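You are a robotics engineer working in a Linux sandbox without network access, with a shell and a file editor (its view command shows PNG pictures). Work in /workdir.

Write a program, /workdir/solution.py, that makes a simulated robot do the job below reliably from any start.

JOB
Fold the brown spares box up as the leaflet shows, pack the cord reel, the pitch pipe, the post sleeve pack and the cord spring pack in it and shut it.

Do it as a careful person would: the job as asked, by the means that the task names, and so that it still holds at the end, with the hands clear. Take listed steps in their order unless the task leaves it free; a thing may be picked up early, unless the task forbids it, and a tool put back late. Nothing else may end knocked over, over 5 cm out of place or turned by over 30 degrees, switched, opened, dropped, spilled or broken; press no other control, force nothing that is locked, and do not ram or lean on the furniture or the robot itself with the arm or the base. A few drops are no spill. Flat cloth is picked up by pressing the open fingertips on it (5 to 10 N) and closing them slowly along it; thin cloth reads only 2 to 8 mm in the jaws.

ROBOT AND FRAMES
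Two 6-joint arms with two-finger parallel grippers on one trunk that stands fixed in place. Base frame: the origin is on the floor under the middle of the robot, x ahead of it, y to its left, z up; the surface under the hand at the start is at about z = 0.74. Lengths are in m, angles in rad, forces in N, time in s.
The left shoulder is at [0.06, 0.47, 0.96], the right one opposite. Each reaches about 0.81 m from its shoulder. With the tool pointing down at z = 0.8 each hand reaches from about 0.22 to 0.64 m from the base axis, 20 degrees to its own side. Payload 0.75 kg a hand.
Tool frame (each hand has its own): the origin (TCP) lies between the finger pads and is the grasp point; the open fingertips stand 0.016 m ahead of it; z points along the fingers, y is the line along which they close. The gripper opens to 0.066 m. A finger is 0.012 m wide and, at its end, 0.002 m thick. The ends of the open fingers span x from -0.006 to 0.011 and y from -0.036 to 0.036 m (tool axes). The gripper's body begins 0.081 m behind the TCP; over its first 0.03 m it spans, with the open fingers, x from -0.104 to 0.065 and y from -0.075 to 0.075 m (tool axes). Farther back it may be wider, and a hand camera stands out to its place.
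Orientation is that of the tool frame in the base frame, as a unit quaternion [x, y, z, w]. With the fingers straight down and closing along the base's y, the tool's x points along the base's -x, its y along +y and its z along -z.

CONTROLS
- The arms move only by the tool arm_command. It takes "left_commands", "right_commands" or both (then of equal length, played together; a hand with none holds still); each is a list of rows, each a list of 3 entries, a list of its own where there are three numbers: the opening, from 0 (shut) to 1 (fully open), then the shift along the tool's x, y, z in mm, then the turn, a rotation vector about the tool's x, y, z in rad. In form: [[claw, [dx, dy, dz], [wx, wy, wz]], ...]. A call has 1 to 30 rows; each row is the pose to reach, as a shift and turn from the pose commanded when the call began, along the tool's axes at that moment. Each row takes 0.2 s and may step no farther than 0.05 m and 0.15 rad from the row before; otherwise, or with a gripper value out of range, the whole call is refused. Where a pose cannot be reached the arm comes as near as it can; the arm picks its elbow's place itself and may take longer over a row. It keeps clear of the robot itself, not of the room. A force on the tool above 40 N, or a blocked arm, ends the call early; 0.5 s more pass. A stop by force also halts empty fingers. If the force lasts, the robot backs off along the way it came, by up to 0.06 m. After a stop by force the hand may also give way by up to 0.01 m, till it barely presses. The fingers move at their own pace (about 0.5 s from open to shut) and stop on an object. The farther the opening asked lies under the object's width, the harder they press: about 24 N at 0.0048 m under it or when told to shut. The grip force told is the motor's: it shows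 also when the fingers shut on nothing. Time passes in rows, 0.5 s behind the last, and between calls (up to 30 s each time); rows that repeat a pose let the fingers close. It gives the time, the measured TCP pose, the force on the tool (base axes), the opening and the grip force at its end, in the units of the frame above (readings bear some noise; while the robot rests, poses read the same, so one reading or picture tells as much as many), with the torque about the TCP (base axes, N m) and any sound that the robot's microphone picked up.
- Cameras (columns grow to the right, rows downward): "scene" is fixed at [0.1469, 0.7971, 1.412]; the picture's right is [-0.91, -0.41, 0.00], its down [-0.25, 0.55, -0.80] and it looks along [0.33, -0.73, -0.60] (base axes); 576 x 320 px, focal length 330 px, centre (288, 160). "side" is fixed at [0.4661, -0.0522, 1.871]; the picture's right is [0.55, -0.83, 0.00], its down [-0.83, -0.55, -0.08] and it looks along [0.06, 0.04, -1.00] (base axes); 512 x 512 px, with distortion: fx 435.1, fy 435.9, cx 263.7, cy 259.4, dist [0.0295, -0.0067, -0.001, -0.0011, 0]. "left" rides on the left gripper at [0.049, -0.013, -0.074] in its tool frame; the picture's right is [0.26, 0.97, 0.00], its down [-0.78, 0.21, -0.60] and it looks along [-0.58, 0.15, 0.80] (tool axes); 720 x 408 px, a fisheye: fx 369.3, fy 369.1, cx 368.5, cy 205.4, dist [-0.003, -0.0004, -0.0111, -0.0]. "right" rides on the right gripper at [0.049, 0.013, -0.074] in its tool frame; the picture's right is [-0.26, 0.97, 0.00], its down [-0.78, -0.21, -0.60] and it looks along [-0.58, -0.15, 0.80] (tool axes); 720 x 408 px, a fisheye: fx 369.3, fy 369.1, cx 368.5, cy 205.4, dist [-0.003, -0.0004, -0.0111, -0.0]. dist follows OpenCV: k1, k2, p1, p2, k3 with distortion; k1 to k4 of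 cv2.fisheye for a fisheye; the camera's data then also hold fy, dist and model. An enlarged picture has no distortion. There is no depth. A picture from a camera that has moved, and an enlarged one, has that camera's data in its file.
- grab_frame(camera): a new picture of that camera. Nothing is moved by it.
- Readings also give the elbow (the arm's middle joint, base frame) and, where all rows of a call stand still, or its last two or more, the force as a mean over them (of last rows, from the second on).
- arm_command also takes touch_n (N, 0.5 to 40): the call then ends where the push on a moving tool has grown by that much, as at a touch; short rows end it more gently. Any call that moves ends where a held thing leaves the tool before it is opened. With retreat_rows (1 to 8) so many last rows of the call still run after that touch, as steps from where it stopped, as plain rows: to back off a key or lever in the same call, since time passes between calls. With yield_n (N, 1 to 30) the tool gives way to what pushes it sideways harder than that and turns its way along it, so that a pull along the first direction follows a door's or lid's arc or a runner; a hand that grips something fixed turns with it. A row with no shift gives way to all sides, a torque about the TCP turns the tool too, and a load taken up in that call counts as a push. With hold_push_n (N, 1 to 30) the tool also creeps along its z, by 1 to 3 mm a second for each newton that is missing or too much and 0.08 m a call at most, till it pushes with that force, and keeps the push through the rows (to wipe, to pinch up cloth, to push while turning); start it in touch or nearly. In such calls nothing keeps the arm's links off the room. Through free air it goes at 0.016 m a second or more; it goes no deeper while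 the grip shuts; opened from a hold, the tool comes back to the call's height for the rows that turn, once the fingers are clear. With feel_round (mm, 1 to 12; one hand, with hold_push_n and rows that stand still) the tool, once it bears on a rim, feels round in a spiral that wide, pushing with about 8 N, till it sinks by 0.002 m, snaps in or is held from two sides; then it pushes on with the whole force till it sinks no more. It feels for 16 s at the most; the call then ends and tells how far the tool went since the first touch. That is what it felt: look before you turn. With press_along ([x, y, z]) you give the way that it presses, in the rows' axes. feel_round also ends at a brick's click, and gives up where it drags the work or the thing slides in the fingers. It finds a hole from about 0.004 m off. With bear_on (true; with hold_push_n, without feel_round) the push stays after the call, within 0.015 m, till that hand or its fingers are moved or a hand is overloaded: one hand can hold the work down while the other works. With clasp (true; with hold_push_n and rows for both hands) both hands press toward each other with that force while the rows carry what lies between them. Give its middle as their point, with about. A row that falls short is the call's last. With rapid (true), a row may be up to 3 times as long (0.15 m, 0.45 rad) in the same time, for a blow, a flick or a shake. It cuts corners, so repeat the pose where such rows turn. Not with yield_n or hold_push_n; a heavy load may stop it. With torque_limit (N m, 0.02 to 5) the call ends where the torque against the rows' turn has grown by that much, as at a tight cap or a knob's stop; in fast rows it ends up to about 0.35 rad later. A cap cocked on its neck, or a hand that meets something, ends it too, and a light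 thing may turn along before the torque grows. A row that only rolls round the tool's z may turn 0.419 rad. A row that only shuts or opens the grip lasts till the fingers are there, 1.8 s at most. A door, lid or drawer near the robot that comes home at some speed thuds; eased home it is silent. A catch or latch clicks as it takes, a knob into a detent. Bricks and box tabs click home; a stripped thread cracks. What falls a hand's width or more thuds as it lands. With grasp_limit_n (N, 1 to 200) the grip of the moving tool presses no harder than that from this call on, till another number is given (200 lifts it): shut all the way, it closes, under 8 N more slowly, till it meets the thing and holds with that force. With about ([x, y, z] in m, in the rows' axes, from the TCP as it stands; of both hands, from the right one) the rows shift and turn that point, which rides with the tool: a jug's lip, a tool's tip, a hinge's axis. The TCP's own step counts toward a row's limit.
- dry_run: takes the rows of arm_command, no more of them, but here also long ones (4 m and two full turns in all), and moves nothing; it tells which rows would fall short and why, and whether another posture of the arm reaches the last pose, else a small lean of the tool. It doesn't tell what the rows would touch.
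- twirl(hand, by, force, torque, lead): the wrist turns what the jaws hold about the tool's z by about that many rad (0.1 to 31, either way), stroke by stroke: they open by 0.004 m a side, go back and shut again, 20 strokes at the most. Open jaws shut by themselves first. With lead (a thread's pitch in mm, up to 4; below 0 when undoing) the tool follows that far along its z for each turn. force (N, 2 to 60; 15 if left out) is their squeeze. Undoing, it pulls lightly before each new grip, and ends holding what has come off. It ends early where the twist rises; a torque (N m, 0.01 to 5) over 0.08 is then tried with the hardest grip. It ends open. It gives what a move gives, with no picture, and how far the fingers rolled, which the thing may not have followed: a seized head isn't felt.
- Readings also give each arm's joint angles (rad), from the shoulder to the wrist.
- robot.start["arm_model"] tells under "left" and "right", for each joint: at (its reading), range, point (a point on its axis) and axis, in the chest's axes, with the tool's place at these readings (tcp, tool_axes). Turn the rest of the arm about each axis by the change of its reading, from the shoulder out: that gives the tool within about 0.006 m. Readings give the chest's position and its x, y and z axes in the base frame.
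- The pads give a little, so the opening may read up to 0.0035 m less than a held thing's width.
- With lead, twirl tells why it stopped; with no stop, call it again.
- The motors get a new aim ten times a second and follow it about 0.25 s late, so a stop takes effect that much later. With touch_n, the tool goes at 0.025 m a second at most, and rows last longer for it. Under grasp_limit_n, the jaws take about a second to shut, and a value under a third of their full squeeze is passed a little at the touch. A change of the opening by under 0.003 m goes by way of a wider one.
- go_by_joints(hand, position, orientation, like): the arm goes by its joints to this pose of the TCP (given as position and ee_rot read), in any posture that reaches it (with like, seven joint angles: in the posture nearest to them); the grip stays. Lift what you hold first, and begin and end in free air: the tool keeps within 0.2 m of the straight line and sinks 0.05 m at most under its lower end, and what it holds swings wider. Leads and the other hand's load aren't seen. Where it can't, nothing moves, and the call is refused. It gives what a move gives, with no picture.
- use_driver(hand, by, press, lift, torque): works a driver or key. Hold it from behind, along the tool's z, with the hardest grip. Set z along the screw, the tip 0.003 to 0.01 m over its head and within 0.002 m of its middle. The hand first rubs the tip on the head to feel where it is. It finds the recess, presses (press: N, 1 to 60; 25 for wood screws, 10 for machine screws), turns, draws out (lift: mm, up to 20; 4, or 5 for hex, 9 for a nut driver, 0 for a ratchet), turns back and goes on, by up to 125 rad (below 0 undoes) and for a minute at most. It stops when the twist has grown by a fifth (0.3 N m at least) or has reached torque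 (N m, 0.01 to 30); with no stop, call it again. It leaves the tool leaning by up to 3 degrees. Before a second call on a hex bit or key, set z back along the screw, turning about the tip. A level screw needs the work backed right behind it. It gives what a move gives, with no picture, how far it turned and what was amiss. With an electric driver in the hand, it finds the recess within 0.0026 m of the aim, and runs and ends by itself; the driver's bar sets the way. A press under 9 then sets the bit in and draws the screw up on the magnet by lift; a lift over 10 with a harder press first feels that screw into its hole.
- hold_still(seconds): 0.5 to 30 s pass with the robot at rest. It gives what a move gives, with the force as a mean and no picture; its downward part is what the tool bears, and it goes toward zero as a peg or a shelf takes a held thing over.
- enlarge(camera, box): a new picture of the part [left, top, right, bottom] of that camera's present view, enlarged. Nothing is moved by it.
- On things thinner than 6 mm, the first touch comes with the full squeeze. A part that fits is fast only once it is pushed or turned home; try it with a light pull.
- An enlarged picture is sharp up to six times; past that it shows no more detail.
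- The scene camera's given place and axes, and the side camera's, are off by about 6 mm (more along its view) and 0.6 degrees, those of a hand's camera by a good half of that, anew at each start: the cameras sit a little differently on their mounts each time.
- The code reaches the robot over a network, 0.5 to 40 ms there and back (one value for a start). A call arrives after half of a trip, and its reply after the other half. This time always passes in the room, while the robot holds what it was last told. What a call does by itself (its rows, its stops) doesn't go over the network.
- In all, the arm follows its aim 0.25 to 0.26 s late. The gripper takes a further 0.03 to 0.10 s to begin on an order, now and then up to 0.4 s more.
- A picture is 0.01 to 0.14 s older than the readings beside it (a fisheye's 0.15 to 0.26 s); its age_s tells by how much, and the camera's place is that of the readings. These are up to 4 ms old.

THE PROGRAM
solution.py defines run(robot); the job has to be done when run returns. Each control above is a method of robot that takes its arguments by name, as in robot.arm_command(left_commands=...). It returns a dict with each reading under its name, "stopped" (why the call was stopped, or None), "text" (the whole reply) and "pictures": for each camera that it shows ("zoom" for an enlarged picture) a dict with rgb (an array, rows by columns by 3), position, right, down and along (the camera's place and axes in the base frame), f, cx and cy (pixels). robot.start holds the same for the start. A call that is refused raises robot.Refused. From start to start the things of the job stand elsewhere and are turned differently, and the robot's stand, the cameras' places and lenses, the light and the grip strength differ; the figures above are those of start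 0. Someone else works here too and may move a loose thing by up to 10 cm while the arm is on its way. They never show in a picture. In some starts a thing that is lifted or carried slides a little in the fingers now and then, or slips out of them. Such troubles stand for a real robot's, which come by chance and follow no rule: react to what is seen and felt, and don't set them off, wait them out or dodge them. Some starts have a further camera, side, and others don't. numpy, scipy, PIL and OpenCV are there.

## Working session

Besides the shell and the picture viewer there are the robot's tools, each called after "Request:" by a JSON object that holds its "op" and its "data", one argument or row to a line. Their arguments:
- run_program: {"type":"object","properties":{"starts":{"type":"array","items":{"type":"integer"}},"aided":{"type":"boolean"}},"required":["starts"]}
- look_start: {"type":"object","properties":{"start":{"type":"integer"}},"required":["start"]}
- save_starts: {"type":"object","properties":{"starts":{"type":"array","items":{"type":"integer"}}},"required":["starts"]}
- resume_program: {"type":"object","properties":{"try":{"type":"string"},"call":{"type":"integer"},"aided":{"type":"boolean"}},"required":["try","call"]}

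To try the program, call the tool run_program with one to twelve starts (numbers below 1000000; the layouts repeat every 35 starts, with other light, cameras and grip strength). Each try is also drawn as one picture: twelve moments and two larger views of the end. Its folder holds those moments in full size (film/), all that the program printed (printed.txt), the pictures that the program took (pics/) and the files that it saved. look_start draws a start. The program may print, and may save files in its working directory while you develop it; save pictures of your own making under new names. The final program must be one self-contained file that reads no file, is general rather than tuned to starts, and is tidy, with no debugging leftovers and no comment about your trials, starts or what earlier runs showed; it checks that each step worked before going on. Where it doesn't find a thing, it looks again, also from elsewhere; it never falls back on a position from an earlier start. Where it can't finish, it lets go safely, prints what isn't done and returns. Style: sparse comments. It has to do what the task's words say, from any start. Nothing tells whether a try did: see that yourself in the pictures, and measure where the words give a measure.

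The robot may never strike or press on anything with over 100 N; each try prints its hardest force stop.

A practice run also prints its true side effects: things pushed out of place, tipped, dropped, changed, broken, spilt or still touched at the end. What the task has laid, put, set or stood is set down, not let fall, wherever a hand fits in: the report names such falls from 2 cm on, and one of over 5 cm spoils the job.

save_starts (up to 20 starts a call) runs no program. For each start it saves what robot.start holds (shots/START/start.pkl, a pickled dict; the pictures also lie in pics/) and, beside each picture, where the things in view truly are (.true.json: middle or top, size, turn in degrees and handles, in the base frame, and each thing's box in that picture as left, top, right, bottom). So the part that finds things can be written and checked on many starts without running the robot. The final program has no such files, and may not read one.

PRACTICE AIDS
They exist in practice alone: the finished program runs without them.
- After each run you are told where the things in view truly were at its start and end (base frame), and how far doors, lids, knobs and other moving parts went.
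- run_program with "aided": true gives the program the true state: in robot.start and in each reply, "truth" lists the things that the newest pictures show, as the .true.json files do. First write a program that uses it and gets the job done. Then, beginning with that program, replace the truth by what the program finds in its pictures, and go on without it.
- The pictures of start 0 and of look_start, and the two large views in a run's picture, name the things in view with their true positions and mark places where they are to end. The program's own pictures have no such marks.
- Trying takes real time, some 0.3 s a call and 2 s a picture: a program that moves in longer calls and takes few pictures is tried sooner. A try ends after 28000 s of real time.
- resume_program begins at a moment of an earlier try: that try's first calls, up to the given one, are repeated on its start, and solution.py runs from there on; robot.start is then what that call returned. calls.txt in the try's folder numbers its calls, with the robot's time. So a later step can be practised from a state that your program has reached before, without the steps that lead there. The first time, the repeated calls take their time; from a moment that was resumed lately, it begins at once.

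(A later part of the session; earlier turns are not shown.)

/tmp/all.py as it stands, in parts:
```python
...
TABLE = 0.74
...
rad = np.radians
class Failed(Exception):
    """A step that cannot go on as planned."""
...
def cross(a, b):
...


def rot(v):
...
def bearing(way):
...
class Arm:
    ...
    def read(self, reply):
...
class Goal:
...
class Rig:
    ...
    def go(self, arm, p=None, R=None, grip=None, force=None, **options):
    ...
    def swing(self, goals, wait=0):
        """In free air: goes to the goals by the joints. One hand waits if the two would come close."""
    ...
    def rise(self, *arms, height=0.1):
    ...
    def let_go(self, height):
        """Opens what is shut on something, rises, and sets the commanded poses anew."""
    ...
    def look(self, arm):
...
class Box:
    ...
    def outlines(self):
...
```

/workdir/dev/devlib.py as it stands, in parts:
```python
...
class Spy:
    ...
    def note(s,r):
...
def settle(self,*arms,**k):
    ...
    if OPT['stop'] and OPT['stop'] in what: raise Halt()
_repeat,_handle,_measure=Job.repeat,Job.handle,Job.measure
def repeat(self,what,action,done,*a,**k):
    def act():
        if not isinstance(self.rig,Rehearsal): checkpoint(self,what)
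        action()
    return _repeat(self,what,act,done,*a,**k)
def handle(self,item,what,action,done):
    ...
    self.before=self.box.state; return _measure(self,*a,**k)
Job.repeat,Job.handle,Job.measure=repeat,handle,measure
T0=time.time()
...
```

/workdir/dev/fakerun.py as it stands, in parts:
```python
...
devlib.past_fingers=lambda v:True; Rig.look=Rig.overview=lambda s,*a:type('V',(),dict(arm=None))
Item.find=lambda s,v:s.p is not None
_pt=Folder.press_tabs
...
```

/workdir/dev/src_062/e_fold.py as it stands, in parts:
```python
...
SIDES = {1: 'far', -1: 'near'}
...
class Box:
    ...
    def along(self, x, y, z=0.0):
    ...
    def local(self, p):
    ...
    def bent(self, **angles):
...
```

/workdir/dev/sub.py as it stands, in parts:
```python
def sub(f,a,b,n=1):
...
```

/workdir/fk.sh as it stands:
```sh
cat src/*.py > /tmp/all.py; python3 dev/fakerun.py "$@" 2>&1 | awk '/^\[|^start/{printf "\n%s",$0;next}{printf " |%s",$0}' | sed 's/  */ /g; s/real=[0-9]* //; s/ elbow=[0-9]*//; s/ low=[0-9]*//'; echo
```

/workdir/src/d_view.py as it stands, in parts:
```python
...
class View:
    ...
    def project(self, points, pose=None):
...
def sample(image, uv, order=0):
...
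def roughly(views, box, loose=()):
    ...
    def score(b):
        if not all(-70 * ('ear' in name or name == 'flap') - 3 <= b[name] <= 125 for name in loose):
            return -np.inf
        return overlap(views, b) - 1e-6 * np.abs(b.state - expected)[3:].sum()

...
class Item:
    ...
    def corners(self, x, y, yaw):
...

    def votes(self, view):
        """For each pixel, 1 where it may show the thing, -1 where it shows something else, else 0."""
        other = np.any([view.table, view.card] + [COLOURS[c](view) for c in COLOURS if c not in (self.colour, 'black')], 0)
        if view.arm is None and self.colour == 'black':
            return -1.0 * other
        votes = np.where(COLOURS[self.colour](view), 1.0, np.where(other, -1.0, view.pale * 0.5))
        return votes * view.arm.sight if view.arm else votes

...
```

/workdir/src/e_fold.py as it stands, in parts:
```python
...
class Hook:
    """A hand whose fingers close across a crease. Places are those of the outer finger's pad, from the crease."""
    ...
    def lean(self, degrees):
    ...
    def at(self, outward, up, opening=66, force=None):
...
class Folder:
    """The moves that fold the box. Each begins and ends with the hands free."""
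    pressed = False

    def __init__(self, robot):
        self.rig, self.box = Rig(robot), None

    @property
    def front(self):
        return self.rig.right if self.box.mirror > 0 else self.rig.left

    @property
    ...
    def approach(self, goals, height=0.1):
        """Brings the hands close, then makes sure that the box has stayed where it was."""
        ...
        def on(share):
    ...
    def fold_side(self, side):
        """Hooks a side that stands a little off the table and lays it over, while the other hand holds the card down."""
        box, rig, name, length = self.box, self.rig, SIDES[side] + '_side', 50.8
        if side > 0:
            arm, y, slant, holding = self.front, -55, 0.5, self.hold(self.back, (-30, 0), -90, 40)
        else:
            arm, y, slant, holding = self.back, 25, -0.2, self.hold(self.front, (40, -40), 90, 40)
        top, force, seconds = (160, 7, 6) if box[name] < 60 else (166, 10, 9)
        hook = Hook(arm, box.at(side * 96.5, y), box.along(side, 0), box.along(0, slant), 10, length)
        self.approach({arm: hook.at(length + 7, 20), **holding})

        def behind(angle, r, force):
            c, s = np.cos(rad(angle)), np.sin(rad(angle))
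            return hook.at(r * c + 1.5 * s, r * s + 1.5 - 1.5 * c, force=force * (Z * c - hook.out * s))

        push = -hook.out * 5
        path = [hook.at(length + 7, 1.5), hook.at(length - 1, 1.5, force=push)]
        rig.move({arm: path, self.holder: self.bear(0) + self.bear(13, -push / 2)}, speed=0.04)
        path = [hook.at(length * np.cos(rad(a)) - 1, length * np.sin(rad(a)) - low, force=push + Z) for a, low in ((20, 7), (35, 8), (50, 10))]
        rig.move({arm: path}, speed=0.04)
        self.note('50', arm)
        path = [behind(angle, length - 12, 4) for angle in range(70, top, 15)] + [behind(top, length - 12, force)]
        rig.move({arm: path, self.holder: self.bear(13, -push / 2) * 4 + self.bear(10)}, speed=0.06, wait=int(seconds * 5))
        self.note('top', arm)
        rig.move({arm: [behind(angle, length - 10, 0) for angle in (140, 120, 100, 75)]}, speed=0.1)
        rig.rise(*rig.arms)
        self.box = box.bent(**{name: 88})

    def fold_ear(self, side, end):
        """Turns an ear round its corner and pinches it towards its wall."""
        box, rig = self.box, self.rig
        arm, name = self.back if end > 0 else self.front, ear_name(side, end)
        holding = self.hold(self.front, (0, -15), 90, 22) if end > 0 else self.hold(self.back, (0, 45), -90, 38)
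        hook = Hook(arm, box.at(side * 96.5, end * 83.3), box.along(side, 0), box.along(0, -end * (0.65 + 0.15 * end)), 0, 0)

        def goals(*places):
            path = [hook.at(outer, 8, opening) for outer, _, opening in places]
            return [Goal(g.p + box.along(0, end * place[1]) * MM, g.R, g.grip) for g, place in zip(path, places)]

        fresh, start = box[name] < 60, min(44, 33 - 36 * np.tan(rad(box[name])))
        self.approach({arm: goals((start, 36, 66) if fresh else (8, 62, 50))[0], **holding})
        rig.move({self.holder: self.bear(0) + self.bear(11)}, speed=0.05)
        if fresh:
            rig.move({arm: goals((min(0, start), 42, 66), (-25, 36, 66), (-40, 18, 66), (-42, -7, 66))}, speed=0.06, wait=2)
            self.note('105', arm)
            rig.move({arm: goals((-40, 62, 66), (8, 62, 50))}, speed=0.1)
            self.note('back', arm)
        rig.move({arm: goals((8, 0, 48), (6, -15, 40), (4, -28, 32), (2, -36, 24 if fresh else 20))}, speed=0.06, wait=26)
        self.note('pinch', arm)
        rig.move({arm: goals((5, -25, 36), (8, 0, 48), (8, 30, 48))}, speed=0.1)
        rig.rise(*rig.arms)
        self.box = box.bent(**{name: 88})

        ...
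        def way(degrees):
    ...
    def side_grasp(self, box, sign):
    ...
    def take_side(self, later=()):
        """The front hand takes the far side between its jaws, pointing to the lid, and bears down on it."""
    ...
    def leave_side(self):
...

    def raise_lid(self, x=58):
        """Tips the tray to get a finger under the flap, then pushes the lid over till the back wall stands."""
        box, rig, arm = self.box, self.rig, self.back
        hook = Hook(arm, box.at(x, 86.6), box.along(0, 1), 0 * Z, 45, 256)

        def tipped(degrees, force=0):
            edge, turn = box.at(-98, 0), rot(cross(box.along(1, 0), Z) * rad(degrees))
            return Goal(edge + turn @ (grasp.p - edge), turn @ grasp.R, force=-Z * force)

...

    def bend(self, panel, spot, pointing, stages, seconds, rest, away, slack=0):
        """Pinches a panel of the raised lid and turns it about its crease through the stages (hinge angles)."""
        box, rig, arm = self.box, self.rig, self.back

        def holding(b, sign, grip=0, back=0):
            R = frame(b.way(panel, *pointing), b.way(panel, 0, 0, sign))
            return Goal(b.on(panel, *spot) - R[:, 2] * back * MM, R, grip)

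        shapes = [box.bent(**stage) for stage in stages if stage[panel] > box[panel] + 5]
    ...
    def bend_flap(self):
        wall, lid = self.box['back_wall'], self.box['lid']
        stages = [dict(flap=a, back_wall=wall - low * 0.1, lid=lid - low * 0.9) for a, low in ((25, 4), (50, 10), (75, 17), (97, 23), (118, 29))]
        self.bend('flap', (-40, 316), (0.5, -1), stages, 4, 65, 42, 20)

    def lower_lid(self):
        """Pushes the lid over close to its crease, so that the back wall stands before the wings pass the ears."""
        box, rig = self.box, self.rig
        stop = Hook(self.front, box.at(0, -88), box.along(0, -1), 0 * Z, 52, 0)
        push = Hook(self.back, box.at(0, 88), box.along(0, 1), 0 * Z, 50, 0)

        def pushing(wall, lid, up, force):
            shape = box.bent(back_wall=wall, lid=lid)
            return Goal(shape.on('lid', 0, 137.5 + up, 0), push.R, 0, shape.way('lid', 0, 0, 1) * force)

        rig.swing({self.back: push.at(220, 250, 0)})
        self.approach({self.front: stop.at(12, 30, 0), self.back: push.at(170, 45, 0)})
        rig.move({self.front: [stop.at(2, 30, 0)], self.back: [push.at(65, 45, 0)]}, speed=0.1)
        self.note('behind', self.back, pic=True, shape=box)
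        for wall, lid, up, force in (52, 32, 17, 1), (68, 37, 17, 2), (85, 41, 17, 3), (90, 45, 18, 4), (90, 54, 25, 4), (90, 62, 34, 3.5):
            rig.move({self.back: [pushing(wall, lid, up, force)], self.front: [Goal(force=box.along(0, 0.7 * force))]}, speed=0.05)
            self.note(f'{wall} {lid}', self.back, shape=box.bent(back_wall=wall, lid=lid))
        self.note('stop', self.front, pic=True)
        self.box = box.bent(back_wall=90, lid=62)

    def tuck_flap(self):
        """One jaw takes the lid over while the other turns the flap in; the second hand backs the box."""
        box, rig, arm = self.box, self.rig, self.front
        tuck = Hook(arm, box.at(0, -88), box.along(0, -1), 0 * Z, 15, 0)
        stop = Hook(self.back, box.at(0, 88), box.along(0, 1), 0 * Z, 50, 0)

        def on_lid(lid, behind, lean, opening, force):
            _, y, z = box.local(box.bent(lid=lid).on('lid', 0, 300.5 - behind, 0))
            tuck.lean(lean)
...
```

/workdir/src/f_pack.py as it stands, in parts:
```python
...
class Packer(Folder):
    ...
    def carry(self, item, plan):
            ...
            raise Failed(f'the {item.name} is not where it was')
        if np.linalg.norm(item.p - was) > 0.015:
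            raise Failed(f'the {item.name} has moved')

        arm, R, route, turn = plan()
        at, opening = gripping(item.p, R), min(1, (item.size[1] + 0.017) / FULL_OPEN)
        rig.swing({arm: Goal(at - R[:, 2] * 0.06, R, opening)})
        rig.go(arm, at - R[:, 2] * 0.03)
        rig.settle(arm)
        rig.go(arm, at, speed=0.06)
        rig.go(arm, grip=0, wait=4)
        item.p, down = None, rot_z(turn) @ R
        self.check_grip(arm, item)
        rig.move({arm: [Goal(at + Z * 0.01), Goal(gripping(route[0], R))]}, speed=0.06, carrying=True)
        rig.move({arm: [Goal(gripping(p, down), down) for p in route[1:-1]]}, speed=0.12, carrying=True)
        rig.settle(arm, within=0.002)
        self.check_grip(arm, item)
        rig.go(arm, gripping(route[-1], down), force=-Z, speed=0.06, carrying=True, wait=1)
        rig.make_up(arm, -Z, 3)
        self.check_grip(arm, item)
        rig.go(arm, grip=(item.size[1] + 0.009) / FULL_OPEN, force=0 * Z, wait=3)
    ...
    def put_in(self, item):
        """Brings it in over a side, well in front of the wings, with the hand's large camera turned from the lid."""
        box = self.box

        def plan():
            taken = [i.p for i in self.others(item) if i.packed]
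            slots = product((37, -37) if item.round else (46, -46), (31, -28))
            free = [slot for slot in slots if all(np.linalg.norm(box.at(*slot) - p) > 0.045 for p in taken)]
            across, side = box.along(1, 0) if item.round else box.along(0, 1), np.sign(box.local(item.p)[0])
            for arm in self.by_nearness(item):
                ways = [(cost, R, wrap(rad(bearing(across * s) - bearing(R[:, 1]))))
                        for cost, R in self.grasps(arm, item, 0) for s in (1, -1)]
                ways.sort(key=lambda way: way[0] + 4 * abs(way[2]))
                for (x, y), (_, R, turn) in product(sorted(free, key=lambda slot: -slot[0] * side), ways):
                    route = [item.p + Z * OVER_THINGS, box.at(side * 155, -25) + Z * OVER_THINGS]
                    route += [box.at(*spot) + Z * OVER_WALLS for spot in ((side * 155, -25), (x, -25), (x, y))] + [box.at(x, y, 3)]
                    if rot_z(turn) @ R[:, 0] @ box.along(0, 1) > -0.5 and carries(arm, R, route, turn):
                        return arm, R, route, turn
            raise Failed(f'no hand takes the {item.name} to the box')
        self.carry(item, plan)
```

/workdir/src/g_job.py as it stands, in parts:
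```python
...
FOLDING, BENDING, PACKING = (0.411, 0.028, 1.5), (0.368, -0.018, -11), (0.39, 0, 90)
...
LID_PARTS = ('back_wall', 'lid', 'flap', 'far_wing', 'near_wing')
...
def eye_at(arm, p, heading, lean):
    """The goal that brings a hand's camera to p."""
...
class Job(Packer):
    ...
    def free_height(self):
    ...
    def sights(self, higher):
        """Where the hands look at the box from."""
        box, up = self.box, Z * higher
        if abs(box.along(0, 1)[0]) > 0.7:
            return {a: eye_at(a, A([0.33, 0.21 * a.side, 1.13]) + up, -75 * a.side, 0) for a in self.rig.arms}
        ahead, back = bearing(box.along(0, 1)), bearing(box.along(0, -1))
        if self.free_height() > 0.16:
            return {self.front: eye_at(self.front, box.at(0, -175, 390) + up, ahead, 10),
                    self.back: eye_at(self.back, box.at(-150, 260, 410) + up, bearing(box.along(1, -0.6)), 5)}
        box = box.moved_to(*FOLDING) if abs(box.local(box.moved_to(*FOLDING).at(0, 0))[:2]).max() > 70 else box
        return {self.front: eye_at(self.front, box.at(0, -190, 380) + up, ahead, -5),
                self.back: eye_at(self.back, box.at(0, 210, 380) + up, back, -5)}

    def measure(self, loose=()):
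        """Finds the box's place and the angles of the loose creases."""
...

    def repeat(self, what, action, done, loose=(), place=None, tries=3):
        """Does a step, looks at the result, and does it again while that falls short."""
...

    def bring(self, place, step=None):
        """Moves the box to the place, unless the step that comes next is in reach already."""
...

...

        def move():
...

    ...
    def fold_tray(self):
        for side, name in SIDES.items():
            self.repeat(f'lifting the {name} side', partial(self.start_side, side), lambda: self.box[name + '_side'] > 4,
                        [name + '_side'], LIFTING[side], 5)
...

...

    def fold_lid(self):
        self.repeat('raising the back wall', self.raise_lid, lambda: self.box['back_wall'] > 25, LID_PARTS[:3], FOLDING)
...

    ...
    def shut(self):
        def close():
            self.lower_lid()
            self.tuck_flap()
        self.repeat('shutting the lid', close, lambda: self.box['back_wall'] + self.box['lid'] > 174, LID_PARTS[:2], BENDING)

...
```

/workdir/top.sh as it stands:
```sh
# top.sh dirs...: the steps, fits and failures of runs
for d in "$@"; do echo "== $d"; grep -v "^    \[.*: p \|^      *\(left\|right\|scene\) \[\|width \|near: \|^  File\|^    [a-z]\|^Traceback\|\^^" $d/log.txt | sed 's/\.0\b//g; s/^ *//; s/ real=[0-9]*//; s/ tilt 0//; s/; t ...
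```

```bash
cd /workdir; sed -n '/raising the back/,$p' runs/077_start2/log.txt | grep -v "^  File\|^    [a-z]\|Traceback\|\^^\|width\|side taken" | sed 's/\.0\b//g; s/^ *//' | cut -c1-130
```

```text
[395] t=569 real=896 raising the back wall
[402] near: misfit 0.003 shift [-0.1 1.6 0.1] 38
[407] tipped: p [81 -36 80] err [0.4 0.4 -0.8] F [10 6 -4] w 1.9 N 33 
[409] under: p [58 308 102] err [0.4 0.7 -0.1] F [-1 1 -5] w 0 N 26 
[412] steep: p [60 58 229] err [1.6 -1.8 0.1] F [-5 5 -0] w 0 N 26 
[413] rest: p [56 325 142] err [-1.9 -1 -0.1] F [2 -0 -4] w 0 N 26 
[414] low: p [58 150 20] err [0.2 3.3 1] F [-8 5 3] w 0 N 26 
[417] holder: p [98 -37 29] err [1.5 -1 0.7] F [-3 -5 13] w 1.9 N 34 
[417] up: p [56 86 44] err [-1.6 -4.7 1.4] F [-7 10 1] w 0 N 26 
[418] rest: p [57 276 272] err [-0.7 -0.3 0.2] F [-1 -1 -4] w 0 N 26 
[425] t=630 fit [419.7 49.7 181.5] err [-5.3 0.7 -0] BW=42 lid=13(14) flap=2(1) n=514/600 mis=0.002
[425] t=630 real=992 moving the box into reach
[428] near: misfit 0.024 shift [-0.4 0.2 0] 3
[438] t=647 fit [366.5 -19.2 169.4] err [-6.5 0.8 0.1]  n=423/498 mis=0.002
[438] t=647 real=1016 folding the far wing in
[445] near: misfit 0.002 shift [2.6 3.5 -0.1] 12
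[449] before: p [124 196 141] err [-0.6 0.5 1.8] F [2 -0 3] w 65.9 N 0 
[450] pinched: p [124 196 138] err [-1.3 0.3 -0.6] F [5 0 3] w 1.9 N 33 
[453] bent: p [64 191 145] err [2.9 5.3 -0.4] F [5 -2 -1] w 2.4 N 33 
[456] free: p [88 179 227] err [-1.4 -0.3 0.5] F [-1 -0 -5] w 32.7 N 0 
[464] t=692 fit [367.5 -21.7 169.5] err [-6.5 -0.7 0.2] BW=41 lid=11(13) flap=1(-1) FWG=89(90) n=439/515 mis=0.002
[464] t=692 real=1090 folding the near wing in
[471] near: misfit 0.002 shift [2.3 2.3 -0.8] 12
[475] before: p [-126 203 135] err [-1.4 1.5 1] F [-2 6 1] w 65.9 N 0 
[476] pinched: p [-126 202 134] err [-1.1 0.7 0.2] F [-1 5 1] w 1.9 N 33 
[479] bent: p [-63 193 141] err [-1.4 1 -0.7] F [1 -2 1] w 2.7 N 33 
[482] free: p [-90 189 223] err [-0.2 0 0.1] F [-1 0 -6] w 32.7 N 0 
[490] t=739 fit [367 -21.6 169.4] err [-6 0.4 0] BW=38 lid=11(13) flap=-5(-5) NW=91(86) n=465/559 mis=0.002
[490] t=739 real=1166 moving the box into reach
[497] near: misfit 0.002 shift [1.9 1.8 -0.5] 11
[507] t=760 fit [368.6 0.7 161.7] err [-6.4 0.7 -0.3]  n=474/573 mis=0.002
[507] t=760 real=1195 folding the flap in
[510] near: misfit 0.024 shift [0.4 -0.3 -0.1] 4
[515] before: p [-40 246 168] err [0.4 2.3 0.7] F [-1 6 -0] w 65.9 N 0 
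[516] pinched: p [-39 244 168] err [1 0.1 0.8] F [-2 6 0] w 1.9 N 33 
[518] bent: p [-41 267 99] err [-0.7 -2.5 1.1] F [-0 6 3] w 1.9 N 33 
[521] free: p [-60 210 208] err [-0.9 -0.5 3.5] F [1 1 -4] w 32.7 N 0 
[529] t=800 fit [368.7 -1.8 162.4] err [-6.3 -0.8 -0.1] BW=29 lid=13(14) flap=94(61) n=480/569 mis=0.003
[529] t=800 real=1254 moving the box into reach
[532] near: misfit 0.030 shift [1.1 -1.2 0.2] 5
[542] t=820 fit [390.2 0.3 270.2] err [-5.8 1.3 0.2]  n=465/584 mis=0.006
[542] t=820 real=1280 packing the cord reel
[544] cord reel found (0.94) [0.441 0.448] err [-3.7 -0.3 0] tilt 0
[550] FAILED: the cord reel is not between the jaws
[569] cord reel found (1.95) [0.457 0.518] err [-3.7 -1.3 0] tilt 0
[569] t=853 real=1320 packing the cord reel
[572] cord reel found (0.94) [0.457 0.518] err [-3.7 -1.2 0] tilt 0
[588] t=886 fit [389.6 0.4 270.2] err [-6.4 1.4 0.2]  n=461/590 mis=0.006
[588] cord reel found (1.86) [0.419 0.039] err [-4.7 0 0] tilt 0
[588] t=886 real=1355 packing the pitch pipe
[590] pitch pipe found (0.65) [0.596 0.412] err [-2.4 0.1 -0] tilt 0
[606] t=913 fit [390.3 0.5 270.2] err [-5.7 1.5 0.2]  n=478/547 mis=0.005
[606] pitch pipe found (2.18) [0.36 0.039] err [-4.5 0 -0] tilt 0
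[606] t=913 real=1384 packing the post sleeve pack
[608] post sleeve pack found (0.58) [0.558 -0.335] err [-4.6 1.9 0] tilt 0
[625] t=938 fit [389.5 0.3 270.2] err [-6.5 1.3 0.2]  n=458/578 mis=0.007
[625] post sleeve pack found (1.45) [0.421 -0.043] err [-4 1 -2] tilt 0
[625] t=938 real=1413 packing the cord spring pack
[627] cord spring pack found (0.61) [0.585 -0.427] err [-4.7 2.1 -1] tilt 0
[645] t=964 fit [389.4 0.7 270.2] err [-6.6 1.7 0.2]  n=447/583 mis=0.007
[645] cord spring pack found (1.01) [0.361 -0.043] err [-5.2 1.1 1] tilt 0
[645] t=964 real=1443 moving the box into reach
[652] near: misfit 0.010 shift [-0.3 4.7 -1.3] 22
[662] t=990 fit [364.3 -20.1 169.7] err [-5.7 -0.1 0.2] flap=94(61) n=473/567 mis=0.005
[662] t=990 real=1473 shutting the lid
[671] near: misfit 0.005 shift [6.6 9.5 -0.3] 23
>> 672 stopped in row 6 (right hand): the force on the tool passed its limit at 42 N (the readings are from after the stop); the c
[672] FAILED: stopped in row 6 (right hand): the force on the tool passed its limit at 42 N (the readings are from after the stop)
[686] t=1022 fit [369.1 -13.2 169.4] err [-5.9 0.8 0] BW=14 lid=21(23) flap=94(63) n=493/598 mis=0.002
[686] t=1022 real=1513 shutting the lid
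[695] near: misfit 0.143 shift [-0.4 -0.7 -0.9] 7
[695] FAILED: the box has moved
[708] t=1050 fit [371.7 24.3 167.5] err [-8.3 -11.7 -0.6] IW=90(84) BW=11 lid=-3 flap=94(62) n=354/419 mis=0.010
[708] t=1050 real=1552 shutting the lid
[717] near: misfit 0.004 shift [1.8 -5.1 0.1] 100
[718] behind: p [2 158 43] err [1.6 5.4 -3] F [-4 11 6] w 0 N 26 
[719] 52 32: p [-0 121 58] err [-0.2 0.1 -0.6] F [-3 6 3] w 0 N 26 
[720] 68 37: p [-1 102 64] err [-0.6 -0.7 -1.1] F [-4 6 3] w 0 N 26 
[721] 85 41: p [-1 83 63] err [-1 1.2 -3.9] F [-4 6 3] w 0 N 26 
[722] 90 45: p [-1 77 62] err [-1.1 2 -4.4] F [-4 6 2] w 0 N 26 
[723] 90 54: p [-2 70 62] err [-2 2.9 -6.4] F [-4 8 3] w 0 N 26 
[724] 90 62: p [-2 61 63] err [-1.6 3.6 -6.7] F [-4 8 3] w 0 N 26 
[724] stop: p [0 -86 32] err [0.3 3.8 0.3] F [-3 -2 2] w 0 N 26 
[726] above: p [0 -46 145] err [0.3 0.3 -0.7] F [11 8 -0] w 37 N 0 
[727] caught: p [1 -66 103] err [1.2 -1.7 0.1] F [1 1 4] w 37 N 0 
[728] backed: p [-0 88 45] err [-0.2 0.9 -1.7] F [-3 5 4] w 0 N 25 
[729] 70 85: p [-1 -52 99] err [-1.5 4.4 1.6] F [-7 -6 1] w 37 N 0 
[730] 70 106: p [-3 -43 97] err [-3.5 7.3 1.6] F [-7 -6 2] w 37 N 0 
[731] 75 108: p [-3 -46 85] err [-3.1 7.8 2.1] F [9 7 -2] w 37 N 0 
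[732] 80.5 104: p [-3 -50 71] err [-2.6 6.5 1.1] F [9 6 -2] w 37 N 0 
[732] deep: p [-3 -50 71] err [-2.6 6.5 1.1] F [9 6 -2] w 37 N 0 
[732] stop: p [-0 83 47] err [-0.3 -3.8 0.7] F [-4 5 2] w 0 N 26 
[733] eased: p [-1 -61 68] err [-1 -0.1 -2.8] F [10 5 -3] w 37 N 0 
[733] stop: p [1 84 46] err [1.3 -3.2 -0.1] F [-0 -1 2] w 0 N 26 
[734] turned: p [-1 -64 70] err [-0.6 -0.3 -0.1] F [-8 -8 1] w 37 N 0 
[737] pressed: p [-0 -61 55] err [-0.4 0.9 -0] F [-4 -3 1] w 37 N 0 
[738] free: p [-1 -60 77] err [-1 -0.4 -0.9] F [0 -1 -4] w 37 N 0 
[744] t=1105 fit [372.8 21.8 167.8] err [-5.2 0.8 -0] BW=5 lid=11(9) flap=88(68) n=454/570 mis=0.003
devlib.Failed: the box has moved
not done: shutting the lid (the box has moved) t=1110 real=1619
```

```bash
cd /workdir; for s in 1 2 3 10; do echo == $s; grep "BE=" runs/077_start$s/log.txt | tail -3 | cut -c1-130; grep -h "FE=\|FS=\|NS=" runs/077_start$s/log.txt | sed 's/.*\]  *\([A-Z]\)/\1/; s/ n=.*//' | tr '\n' '|'; echo; done; for s in 0 18 19; do echo == $s; grep "BE=" runs/074_start$s/log.txt | tail -2 | cut -c1-130; done; ls runs/077_start3/film runs/077_start3/pics | head -30; grep -n "" runs/077_start3/calls.txt | sed -n '345,353p' | cut -c1-200
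```

```text
== 1
  [222] t=307 fit [419.1 40.4 182.3] err [-1.9 1.4 0.2] NS=92 NFE=-34(-34) NBE=-34(-33) n=637/678 mis=0.001
  [325] t=479 fit [426.9 43.9 182.1] err [-2.1 0.9 0.0] FBE=90(89) n=559/656 mis=0.002
  [347] t=524 fit [428.2 44.7 182.2] err [-1.8 0.7 0.2] NBE=90(88) n=585/682 mis=0.002
FS=11|NS=11|FS=86(87) FFE=-16(-16) FBE=-16(-16)|NS=92 NFE=-34(-34) NBE=-34(-33)|FFE=88(89)|NFE=92(91)|
== 2
  [270] t=353 fit [414.9 49.3 182.5] err [-4.1 1.3 -0.0] NS=88(87) NFE=-18(-19) NBE=-20(-19) n=598/621 mis=0.002
  [373] t=525 fit [419.2 47.8 181.6] err [-4.8 0.8 -0.0] FBE=90(89) n=663/807 mis=0.002
  [395] t=569 fit [418.7 48.3 181.7] err [-4.3 0.3 -0.4] NBE=90(89) n=683/822 mis=0.002
FS=11|NS=10|FS=84(86) FFE=-10(-12) FBE=-12(-12)|NS=88(87) NFE=-18(-19) NBE=-20(-19)|FFE=90(89)|NFE=90(90)|
== 3
  [213] t=287 fit [424.4 38.6 182.6] err [2.4 1.6 0.1] NS=92 NFE=-34(-33) NBE=-34(-33) n=675/726 mis=0.002
  [310] t=453 fit [426.7 38.9 181.9] err [1.7 0.9 0.3] FBE=88(89) n=622/686 mis=0.002
  [332] t=498 fit [427.3 39.0 182.0] err [1.3 1.0 0.4] NBE=90(89) n=619/689 mis=0.002
FS=10|NS=11|FS=90 FFE=-34(-33) FBE=-34(-35)|NS=92 NFE=-34(-33) NBE=-34(-33)|FFE=88(90)|NFE=90(91)|
== 10
  [221] t=288 fit [424.3 -37.9 -2.4] err [-4.7 -4.9 0.1] NS=92 NFE=-36(-36) NBE=-38(-36) n=686/737 mis=0.002
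  [322] t=455 fit [427.6 -39.3 -1.5] err [-5.4 -4.3 0.2] FBE=92(90) n=633/705 mis=0.002
  [344] t=499 fit [427.9 -40.0 -1.6] err [-5.1 -5.0 0.1] NBE=90(89) n=622/680 mis=0.002
FS=11|NS=10|FS=90 FFE=-32(-32) FBE=-32(-33)|NS=92 NFE=-36(-36) NBE=-38(-36)|FFE=88(88)|NFE=88(88)|
== 0
  [340] t=515 fit [419.2 -41.2 358.2] err [-1.8 8.8 0.7] WT=90(80) IW=90(100) FBE=90(89) n=693/785 mis=0.002
  [361] t=560 fit [419.2 -41.6 358.2] err [-1.8 9.4 0.7] WT=90(80) IW=90(100) NBE=92(91) n=691/790 mis=0.002
== 18
  [306] t=477 fit [426.1 41.1 180.5] err [-1.9 5.1 1.0] FBE=92(90) n=663/745 mis=0.002
  [327] t=522 fit [426.5 41.3 180.6] err [-1.5 4.3 0.6] NBE=90(89) n=633/720 mis=0.002
== 19
  [255] t=413 fit [427.6 48.5 180.6] err [3.6 -4.5 -0.2] WT=90(80) IW=90(100) FBE=90(90) n=593/693 mis=0.001
  [276] t=459 fit [428.6 48.5 180.7] err [3.6 -4.5 -0.2] WT=90(80) IW=90(100) NBE=92(89) n=562/659 mis=0.002
runs/077_start3/film:
00_0s.png
01_28s.png
02_68s.png
03_105s.png
04_137s.png
05_171s.png
06_212s.png
07_264s.png
08_330s.png
09_462s.png
10_571s.png
11_674s.png

runs/077_start3/pics:
000_left.json
000_left.png
000_right.json
000_right.png
000_scene.json
000_scene.png
000_side.json
000_side.png
004_left.json
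004_left.png
005_right.json
005_right.png
006_zoom.json
006_zoom.png
009_left.json
345:345 517.3 s arm_command
346:346 519.5 s arm_command
347:347 523.2 s arm_command
348:348 526.9 s arm_command
349:349 530.5 s arm_command
350:350 533.6 s arm_command
351:351 537.3 s arm_command
352:352 538.4 s arm_command
353:353 539.5 s arm_command
```

View /workdir/runs/077_start3/film.png

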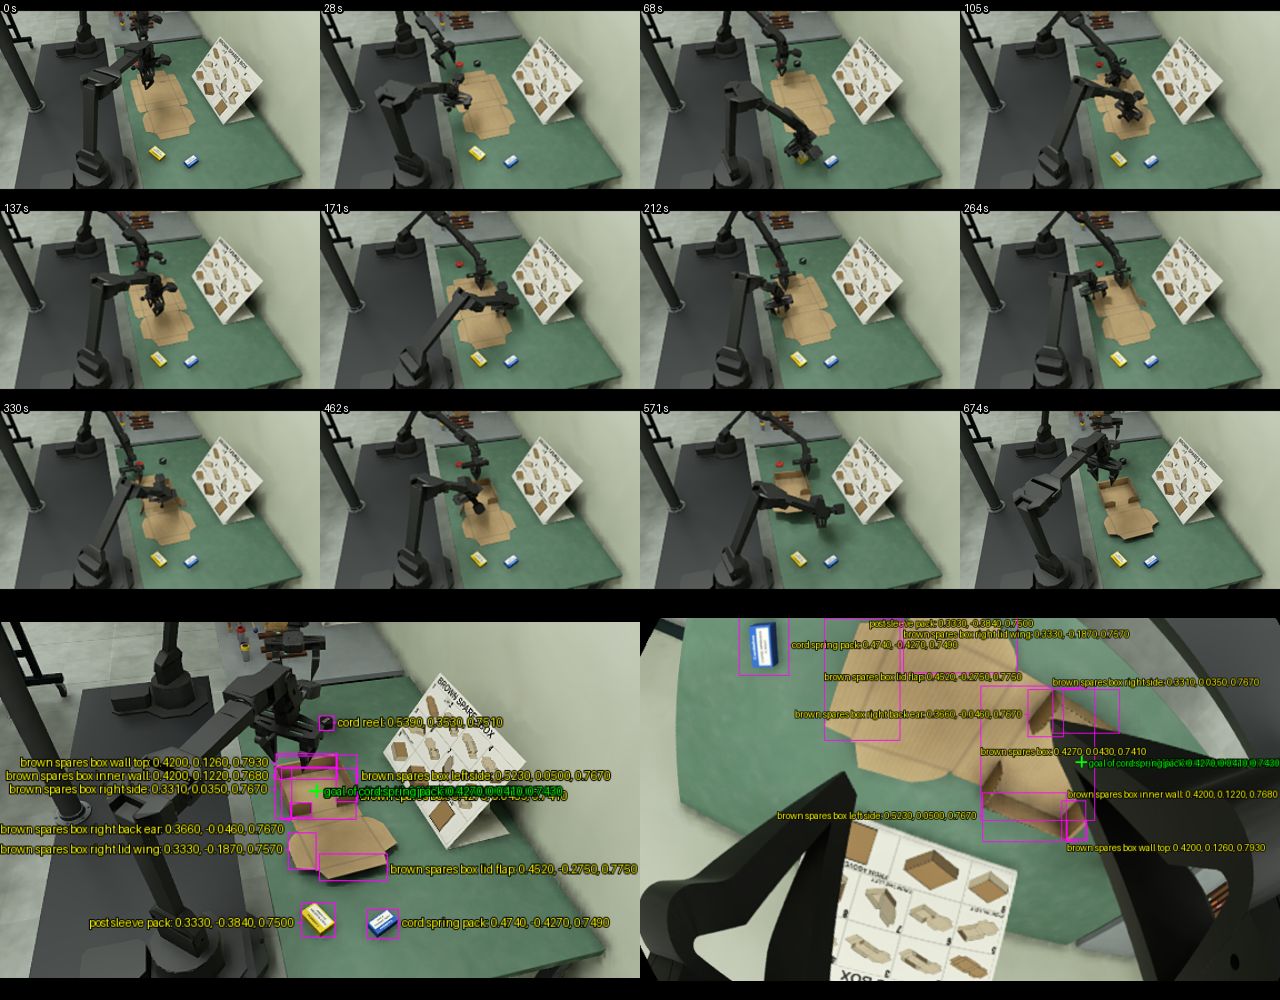

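```bash
cd /workdir; cat dev/show.py; python3 dev/show.py runs/077_start2/fit_0529.pk runs/077_start10/fit_0372.pk
```

```text
"""show.py file... : views cropped round the box, true angles drawn (-r raw, -e estimate)"""
import sys; sys.path.insert(0,'/workdir/dev')
from devlib import *
rows=[]; W=int(os.environ.get('W',620)); H=int(os.environ.get('H',400))
for f in [a for a in sys.argv[1:] if a[0]!='-']:
    d=load(f); b=d['box']
    if '-e' not in sys.argv and 'angles' in d: b=b.bent(**d['old'])
    ims=[]
    for v in d['views'][:3]:
        im=v.data['rgb'][:,:,::-1].copy() if '-r' in sys.argv else classes(v) if '-c' in sys.argv else draw(v,b)
        P=b.outlines() if '-t' not in sys.argv else A([b.at(x,y,z) for x in(-110,110) for y in(-110,110) for z in(0,55)])
        uv=v.project(P); lo=np.clip(uv.min(0)-15,0,None).astype(int); hi=np.clip(uv.max(0)+15,lo+20,None).astype(int)
        c=im[lo[1]:hi[1],lo[0]:hi[0]]
        if c.size==0: c=im
        k=min(W/c.shape[1],H/c.shape[0]); c=cv2.resize(c,None,fx=k,fy=k,interpolation=cv2.INTER_CUBIC); o=np.zeros((H,W,3),np.uint8); o[:c.shape[0],:c.shape[1]]=c[:H,:W]; ims.append(o)
    rows.append(np.hstack(ims+[ims[0]*0]*(3-len(ims))))
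cv2.imwrite('/workdir/v/a.png',np.vstack(rows))
```

View /workdir/v/a.png

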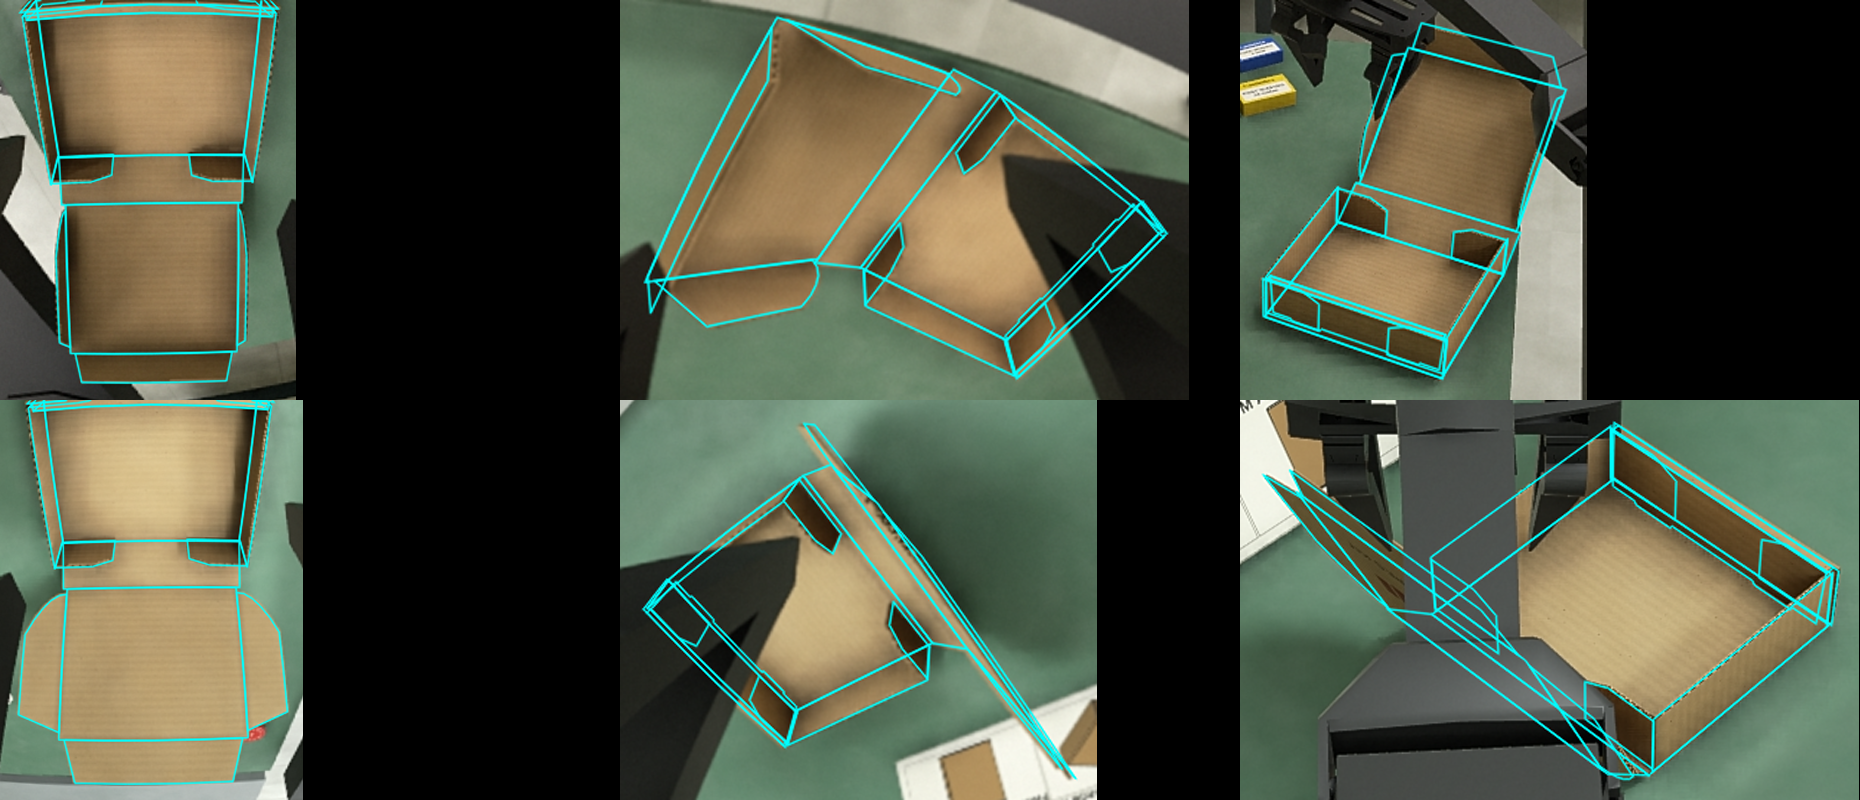

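```bash
cd /workdir; cat > /tmp/e5.py <<'EOF'
import sys; sys.path.insert(0,'/workdir/dev')
from sub import sub
E='src/e_fold.py'; G='src/g_job.py'
sub(E,'''"""Turns an ear round its corner and pinches it towards its wall."""''','''"""Turns an ear round its corner and pinches it towards its wall. Left short of square, it would jam the end wall."""''')
sub(E,"(2, -36, 24 if fresh else 20))}","(2, -36, 19.5 - 1.5 * end if fresh else 15))}")
sub(E,'''        self.box = box.bent(**{name: 88})

    def roll_front''','''        self.box = box.bent(**{name: 92})

    def roll_front''')
s=open('/workdir/'+E).read()
a=s.index('    def raise_lid(self'); b=s.index('    def bend(self')
s=s[:a]+'''    def lift_lid(self, x=58):
        """Tips the tray to get a finger under the end of the lid, then pushes that past upright, so that it stays up."""
        box, rig, arm = self.box, self.rig, self.back
        end = 300 if box['flap'] > 30 else 342
        hook = Hook(arm, box.at(x, end), box.along(0, 1), 0 * Z, 45, 0)

        def tipped(degrees, force=0):
            edge, turn = box.at(-98, 0), rot(cross(box.along(1, 0), Z) * rad(degrees * (box['back_wall'] + box['lid'] < 20)))
            return Goal(edge + turn @ (grasp.p - edge), turn @ grasp.R, force=-Z * force)

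        def behind(wall, lid, under, lean, clear=0):
            hook.lean(lean)
            return Goal(box.bent(back_wall=wall, lid=lid).on('lid', x, end - under, -3 - clear), hook.R, 0, 0 * Z)

        grasp = self.side_grasp(box, self.take_side())
        rig.swing({arm: hook.at(17, 200, 0)})
        rig.move({arm: [hook.at(17, 22, 0)]})
        rig.move({self.front: [tipped(8), tipped(16)]}, speed=0.06, wait=1, carrying=True)
        self.note('tipped', self.front, pic=True)
        rig.move({arm: [hook.at(-9, 20, 0), hook.at(-14, 42, 0)]}, speed=0.06)
        rig.move({arm: [behind(10, 6, 13, 45, 12), behind(18, 12, 13, 45, 8)], self.front: [tipped(8), tipped(0, 5)]}, speed=0.06)
        stages = [behind(28, 19, 16, 45, 3), behind(40, 29, 18, 48), behind(51, 38, 17, 52), behind(64, 48, 15, 56)]
        rig.move({arm: stages}, speed=0.1, wait=30)
        self.note('steep', arm)
        rig.move({arm: stages[-2::-1] + [behind(20, 14, 16, 45), behind(20, 14, -35, 45)]})
        rig.rise(arm, height=0.22)
        self.box = box.bent(back_wall=28, lid=23)
        self.leave_side()

    def push_lid(self, x):
        """Pushes the lid over close to its crease, so that the back wall stands first; the other hand backs the box."""
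        box, rig = self.box, self.rig
        stop = Hook(self.front, box.at(x, -88), box.along(0, -1), 0 * Z, 52, 0)
        push = Hook(self.back, box.at(x, 88), box.along(0, 1), 0 * Z, 45, 0)
        clear = max(150, box.local(box.outlines())[:, 1].max() - 55)

        def pushing(wall, lid, up, force):
            shape = box.bent(back_wall=wall, lid=lid)
            return Goal(shape.on('lid', x, 137.5 + up, 0), push.R, 0, shape.way('lid', 0, 0, 1) * force)

        rig.swing({self.back: push.at(clear + 20, 260, 0)})
        rig.move({self.back: [push.at(clear, 100, 0)]})
        self.approach({self.front: stop.at(12, 30, 0), self.back: push.at(clear, 19, 0)})
        rig.move({self.front: [stop.at(2, 30, 0)], self.back: [push.at(65, 19, 0), push.at(63, 42, 0)]}, speed=0.1)
        self.note('behind', self.back, pic=True)
        push.lean(50)
        for wall, lid, up, force in (52, 32, 17, 1), (68, 37, 17, 2), (85, 41, 17, 3), (90, 45, 18, 4), (90, 54, 25, 4), (90, 62, 34, 3.5):
            rig.move({self.back: [pushing(wall, lid, up, force)], self.front: [Goal(force=box.along(0, 0.7 * force))]}, speed=0.05)
            self.note(f'{wall} {lid}', self.back)
        self.box = box.bent(back_wall=90, lid=62)
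        return stop, push

    def stand_back_wall(self):
        """Holds wall and lid up till their creases have set."""
        stop, push = self.push_lid(50)
        self.rig.go(self.back, wait=35)
        self.note('held', self.back, pic=True)
        self.rig.move({self.back: [push.at(35, 62, 0, 0 * Z), push.at(150, 60, 0), push.at(190, 120, 0), push.at(190, 270, 0)],
                       self.front: [stop.at(2, 30, 0, 0 * Z), stop.at(15, 30, 0)]}, speed=0.1)
        self.box = self.box.bent(back_wall=44, lid=33)

'''+s[b:]
a=s.index('    def lower_lid(self'); b=s.index('    def tuck_flap(self')
s=s[:a]+s[b:]
open('/workdir/'+E,'w').write(s)
sub(E,'''        stages = [dict(flap=a, back_wall=wall - low * 0.1, lid=lid - low * 0.9) for a, low in ((25, 4), (50, 10), (75, 17), (97, 23), (118, 29))]
        self.bend('flap', (-40, 316), (0.5, -1), stages, 4, 65, 42, 20)''','''        drop = max(0, wall + lid - 39)
        stages = [dict(flap=flap, back_wall=wall - drop * share * 0.1, lid=lid - drop * share * 0.9)
                  for flap, share in ((25, 0.14), (50, 0.35), (75, 0.6), (97, 0.8), (118, 1))]
        self.bend('flap', (-40, 316), (0.5, -1), stages, 4, 65, 42, 0.7 * drop)''')
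sub(G,"self.back: eye_at(self.back, box.at(-150, 260, 410) + up, bearing(box.along(1, -0.6)), 5)}","self.back: eye_at(self.back, box.at(-150, 110, 420) + up, bearing(box.along(1, 0)), -10)}")
sub('src/d_view.py',"- 1e-6 * np.abs(b.state - expected)[3:].sum()","- 2e-6 * np.abs(b.state - expected)[3:].sum()")
s=open('/workdir/'+G).read()
a=s.index('    def repeat(self'); b=s.index('    def bring(self')
s=s[:a]+'''    def attempt(self, what, action, loose=(), place=None):
        """Does a step and looks at the result. Gives the reason if it broke off."""
        reason = None
        if place:
            self.bring(place, action)
        self.todo = what
        try:
            action()
        except Failed as failure:
            reason = failure
            self.note_failed(failure)
            self.rig.let_go(self.free_height())
        self.measure(loose)
        return reason

    def repeat(self, what, action, done, loose=(), place=None, tries=3, mend=None):
        """Attempts a step again while the result falls short; mend comes between the attempts."""
        reason = None
        for k in range(tries):
            if done():
                return
            if k and mend:
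                mend()
            reason = self.attempt(what, action, loose, place)
        if not done():
            raise Failed(reason or 'it did not stay as it was put')

'''+s[b:]
a=s.index('    def fold_lid(self'); b=s.index("        for side, name in SIDES.items():\n            self.repeat(f'folding the {name} wing")
s=s[:a]+'''    def tighten_ears(self):
        """Where only the lid has given way, the back ears stand on the foot of the back wall."""
        if self.box['back_wall'] < 14 < self.box['lid'] and self.box['flap'] < 30:
            for side in SIDES:
                self.attempt('folding the back ears further in', partial(self.fold_ear, side, 1), place=FOLDING)

    def raise_lid(self):
        def lifted():
            return self.box['back_wall'] > 14 and self.box.outlines()[:, 2].max() > TABLE + 0.15 + 0.035 * (self.box['flap'] > 30)
        self.repeat('lifting the lid', self.lift_lid, lifted, LID_PARTS[:3], FOLDING, 4, self.tighten_ears)

    def fold_lid(self):
        self.raise_lid()
        self.repeat('raising the back wall', self.stand_back_wall, lambda: self.stood and self.box['back_wall'] > 28,
                    LID_PARTS[:3], FOLDING, mend=self.raise_lid)
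'''+s[b:]
open('/workdir/'+G,'w').write(s)
sub(E,"        self.box = self.box.bent(back_wall=44, lid=33)\n","        self.box, self.stood = self.box.bent(back_wall=44, lid=33), True\n")
sub(E,"    pressed = False\n","    pressed = stood = False\n")
sub(G,'''            self.lower_lid()
            self.tuck_flap()
        self.repeat('shutting the lid', close, lambda: self.box['back_wall'] + self.box['lid'] > 174, LID_PARTS[:2], BENDING)''','''            self.push_lid(0)
            self.tuck_flap()
        self.raise_lid()
        self.repeat('shutting the lid', close, lambda: self.box['back_wall'] + self.box['lid'] > 174, LID_PARTS[:2], BENDING,
                    mend=self.raise_lid)''')
sub(G,'''            return self.box['back_wall'] > 14 and self.box.outlines()[:, 2].max() > TABLE + 0.15 + 0.035 * (self.box['flap'] > 30)''',
'''            box = self.box
            end = box.on('lid', 0, 300 if box['flap'] > 30 else 342)
            return box['back_wall'] > 14 and (end[2] > TABLE + 0.148 or box['back_wall'] + box['lid'] > 90)''')
# item check before the grasp
sub('src/f_pack.py','''        rig.settle(arm)
        rig.go(arm, at, speed=0.06)
''','''        rig.settle(arm)
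        if not item.lies_there(rig.look(arm)):
            raise Failed(f'the {item.name} has moved')
        rig.go(arm, at, speed=0.06)
''')
sub('src/d_view.py','''    def votes(self, view):
''','''    def lies_there(self, view):
        top = self.corners(*self.p[:2], self.yaw)[1]
        return sample(view.table, view.project(0.75 * top + 0.25 * top.mean(0))).mean() < 0.3

    def votes(self, view):
''')
sub('dev/devlib.py','''_repeat,_handle,_measure=Job.repeat,Job.handle,Job.measure
def repeat(self,what,action,done,*a,**k):''','''_repeat,_handle,_measure=Job.attempt,Job.handle,Job.measure
def repeat(self,what,action,*a,**k):''')
sub('dev/devlib.py',"return _repeat(self,what,act,done,*a,**k)","return _repeat(self,what,act,*a,**k)")
sub('dev/devlib.py',"Job.repeat,Job.handle,Job.measure=repeat,handle,measure","Job.attempt,Job.handle,Job.measure=repeat,handle,measure")
sub('dev/fakerun.py',"Item.find=lambda s,v:s.p is not None","Item.find=lambda s,v:s.p is not None; Item.lies_there=lambda s,v:True")
EOF
python3 /tmp/e5.py; ./fk.sh 5 10 | cut -c1-170 | grep -v "packing\|ear in\| side\|aside"
```

```text
start 5 | handsS=90 plat=89 -foot=-447 q4=48 box=99
[35] t=63 moving the box into reach | handsS=54 plat=89 -foot=-477 q4=48 box=97 hands=111
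[119] t=248 rolling the front wall over | handsS=25 plat=216 -foot=-545 q4=70 box=49 hands=29
[138] t=282 pressing the tabs home | handsS=62 plat=164 -foot=-511 q4=99 box=48 hands=96
[179] t=386 lifting the lid | handsS=68 plat=219 -foot=-551 q4=55 box=45 hands=51
[197] t=424 raising the back wall | handsS=80 plat=213 -foot=-542 q4=77 box=47 hands=150
[213] t=461 moving the box into reach | handsS=69 plat=214 -foot=-532 q4=88 box=51 hands=136
[222] t=473 folding the far wing in | handsS=76 plat=150 -foot=-511 q4=91 box=51 hands=37
[241] t=515 folding the near wing in | handsS=64 plat=61 -foot=-508 q4=85 box=51 hands=67
[260] t=559 folding the flap in | handsS=69 plat=47 -foot=-508 q4=87 box=51 hands=101
[277] t=588 moving the box into reach | handsS=76 plat=66 -foot=-508 q4=33 box=51 hands=124
[334] t=691 moving the box into reach | handsS=44 plat=66 -foot=-508 q4=33 box=51 hands=141
[343] t=710 shutting the lid | handsS=42 plat=61 -foot=-475 q4=52 box=48 hands=85
[371] t=760 END
start 10 | handsS=90 plat=89 -foot=-447 q4=47 box=99
[24] t=49 moving the box into reach | handsS=62 plat=39 -foot=-481 q4=26 box=97 hands=105
[109] t=237 rolling the front wall over | handsS=25 plat=216 -foot=-545 q4=70 box=49 hands=29
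[128] t=271 pressing the tabs home | handsS=62 plat=164 -foot=-511 q4=99 box=48 hands=96
[169] t=375 lifting the lid | handsS=68 plat=219 -foot=-551 q4=55 box=45 hands=51
[187] t=413 raising the back wall | handsS=80 plat=213 -foot=-542 q4=77 box=47 hands=150
[203] t=450 moving the box into reach | handsS=69 plat=214 -foot=-532 q4=88 box=51 hands=136
[212] t=462 folding the far wing in | handsS=76 plat=150 -foot=-511 q4=91 box=51 hands=37
[231] t=504 folding the near wing in | handsS=64 plat=61 -foot=-508 q4=85 box=51 hands=67
[250] t=548 folding the flap in | handsS=69 plat=47 -foot=-508 q4=87 box=51 hands=101
[267] t=577 moving the box into reach | handsS=76 plat=66 -foot=-508 q4=33 box=51 hands=124
[325] t=682 moving the box into reach | handsS=44 plat=66 -foot=-508 q4=33 box=51 hands=141
[334] t=702 shutting the lid | handsS=42 plat=61 -foot=-475 q4=52 box=48 hands=85
[362] t=752 END
```

```bash
cd /workdir; cat src/*.py > /tmp/all.py
cat > sum.sh <<'EOF'
# sum.sh dirs...: failures and ends of runs
for d in "$@"; do echo "== $d"; grep -h "FAILED\|^not done\|^done\|crash\|^halted\|Error" $d/log.txt | grep -v "^devlib" | sed 's/ (the readings.*//; s/; the commanded.*//; s/^ *//' | cut -c1-150; done
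EOF
chmod +x sum.sh
```

```text
(no output)
```

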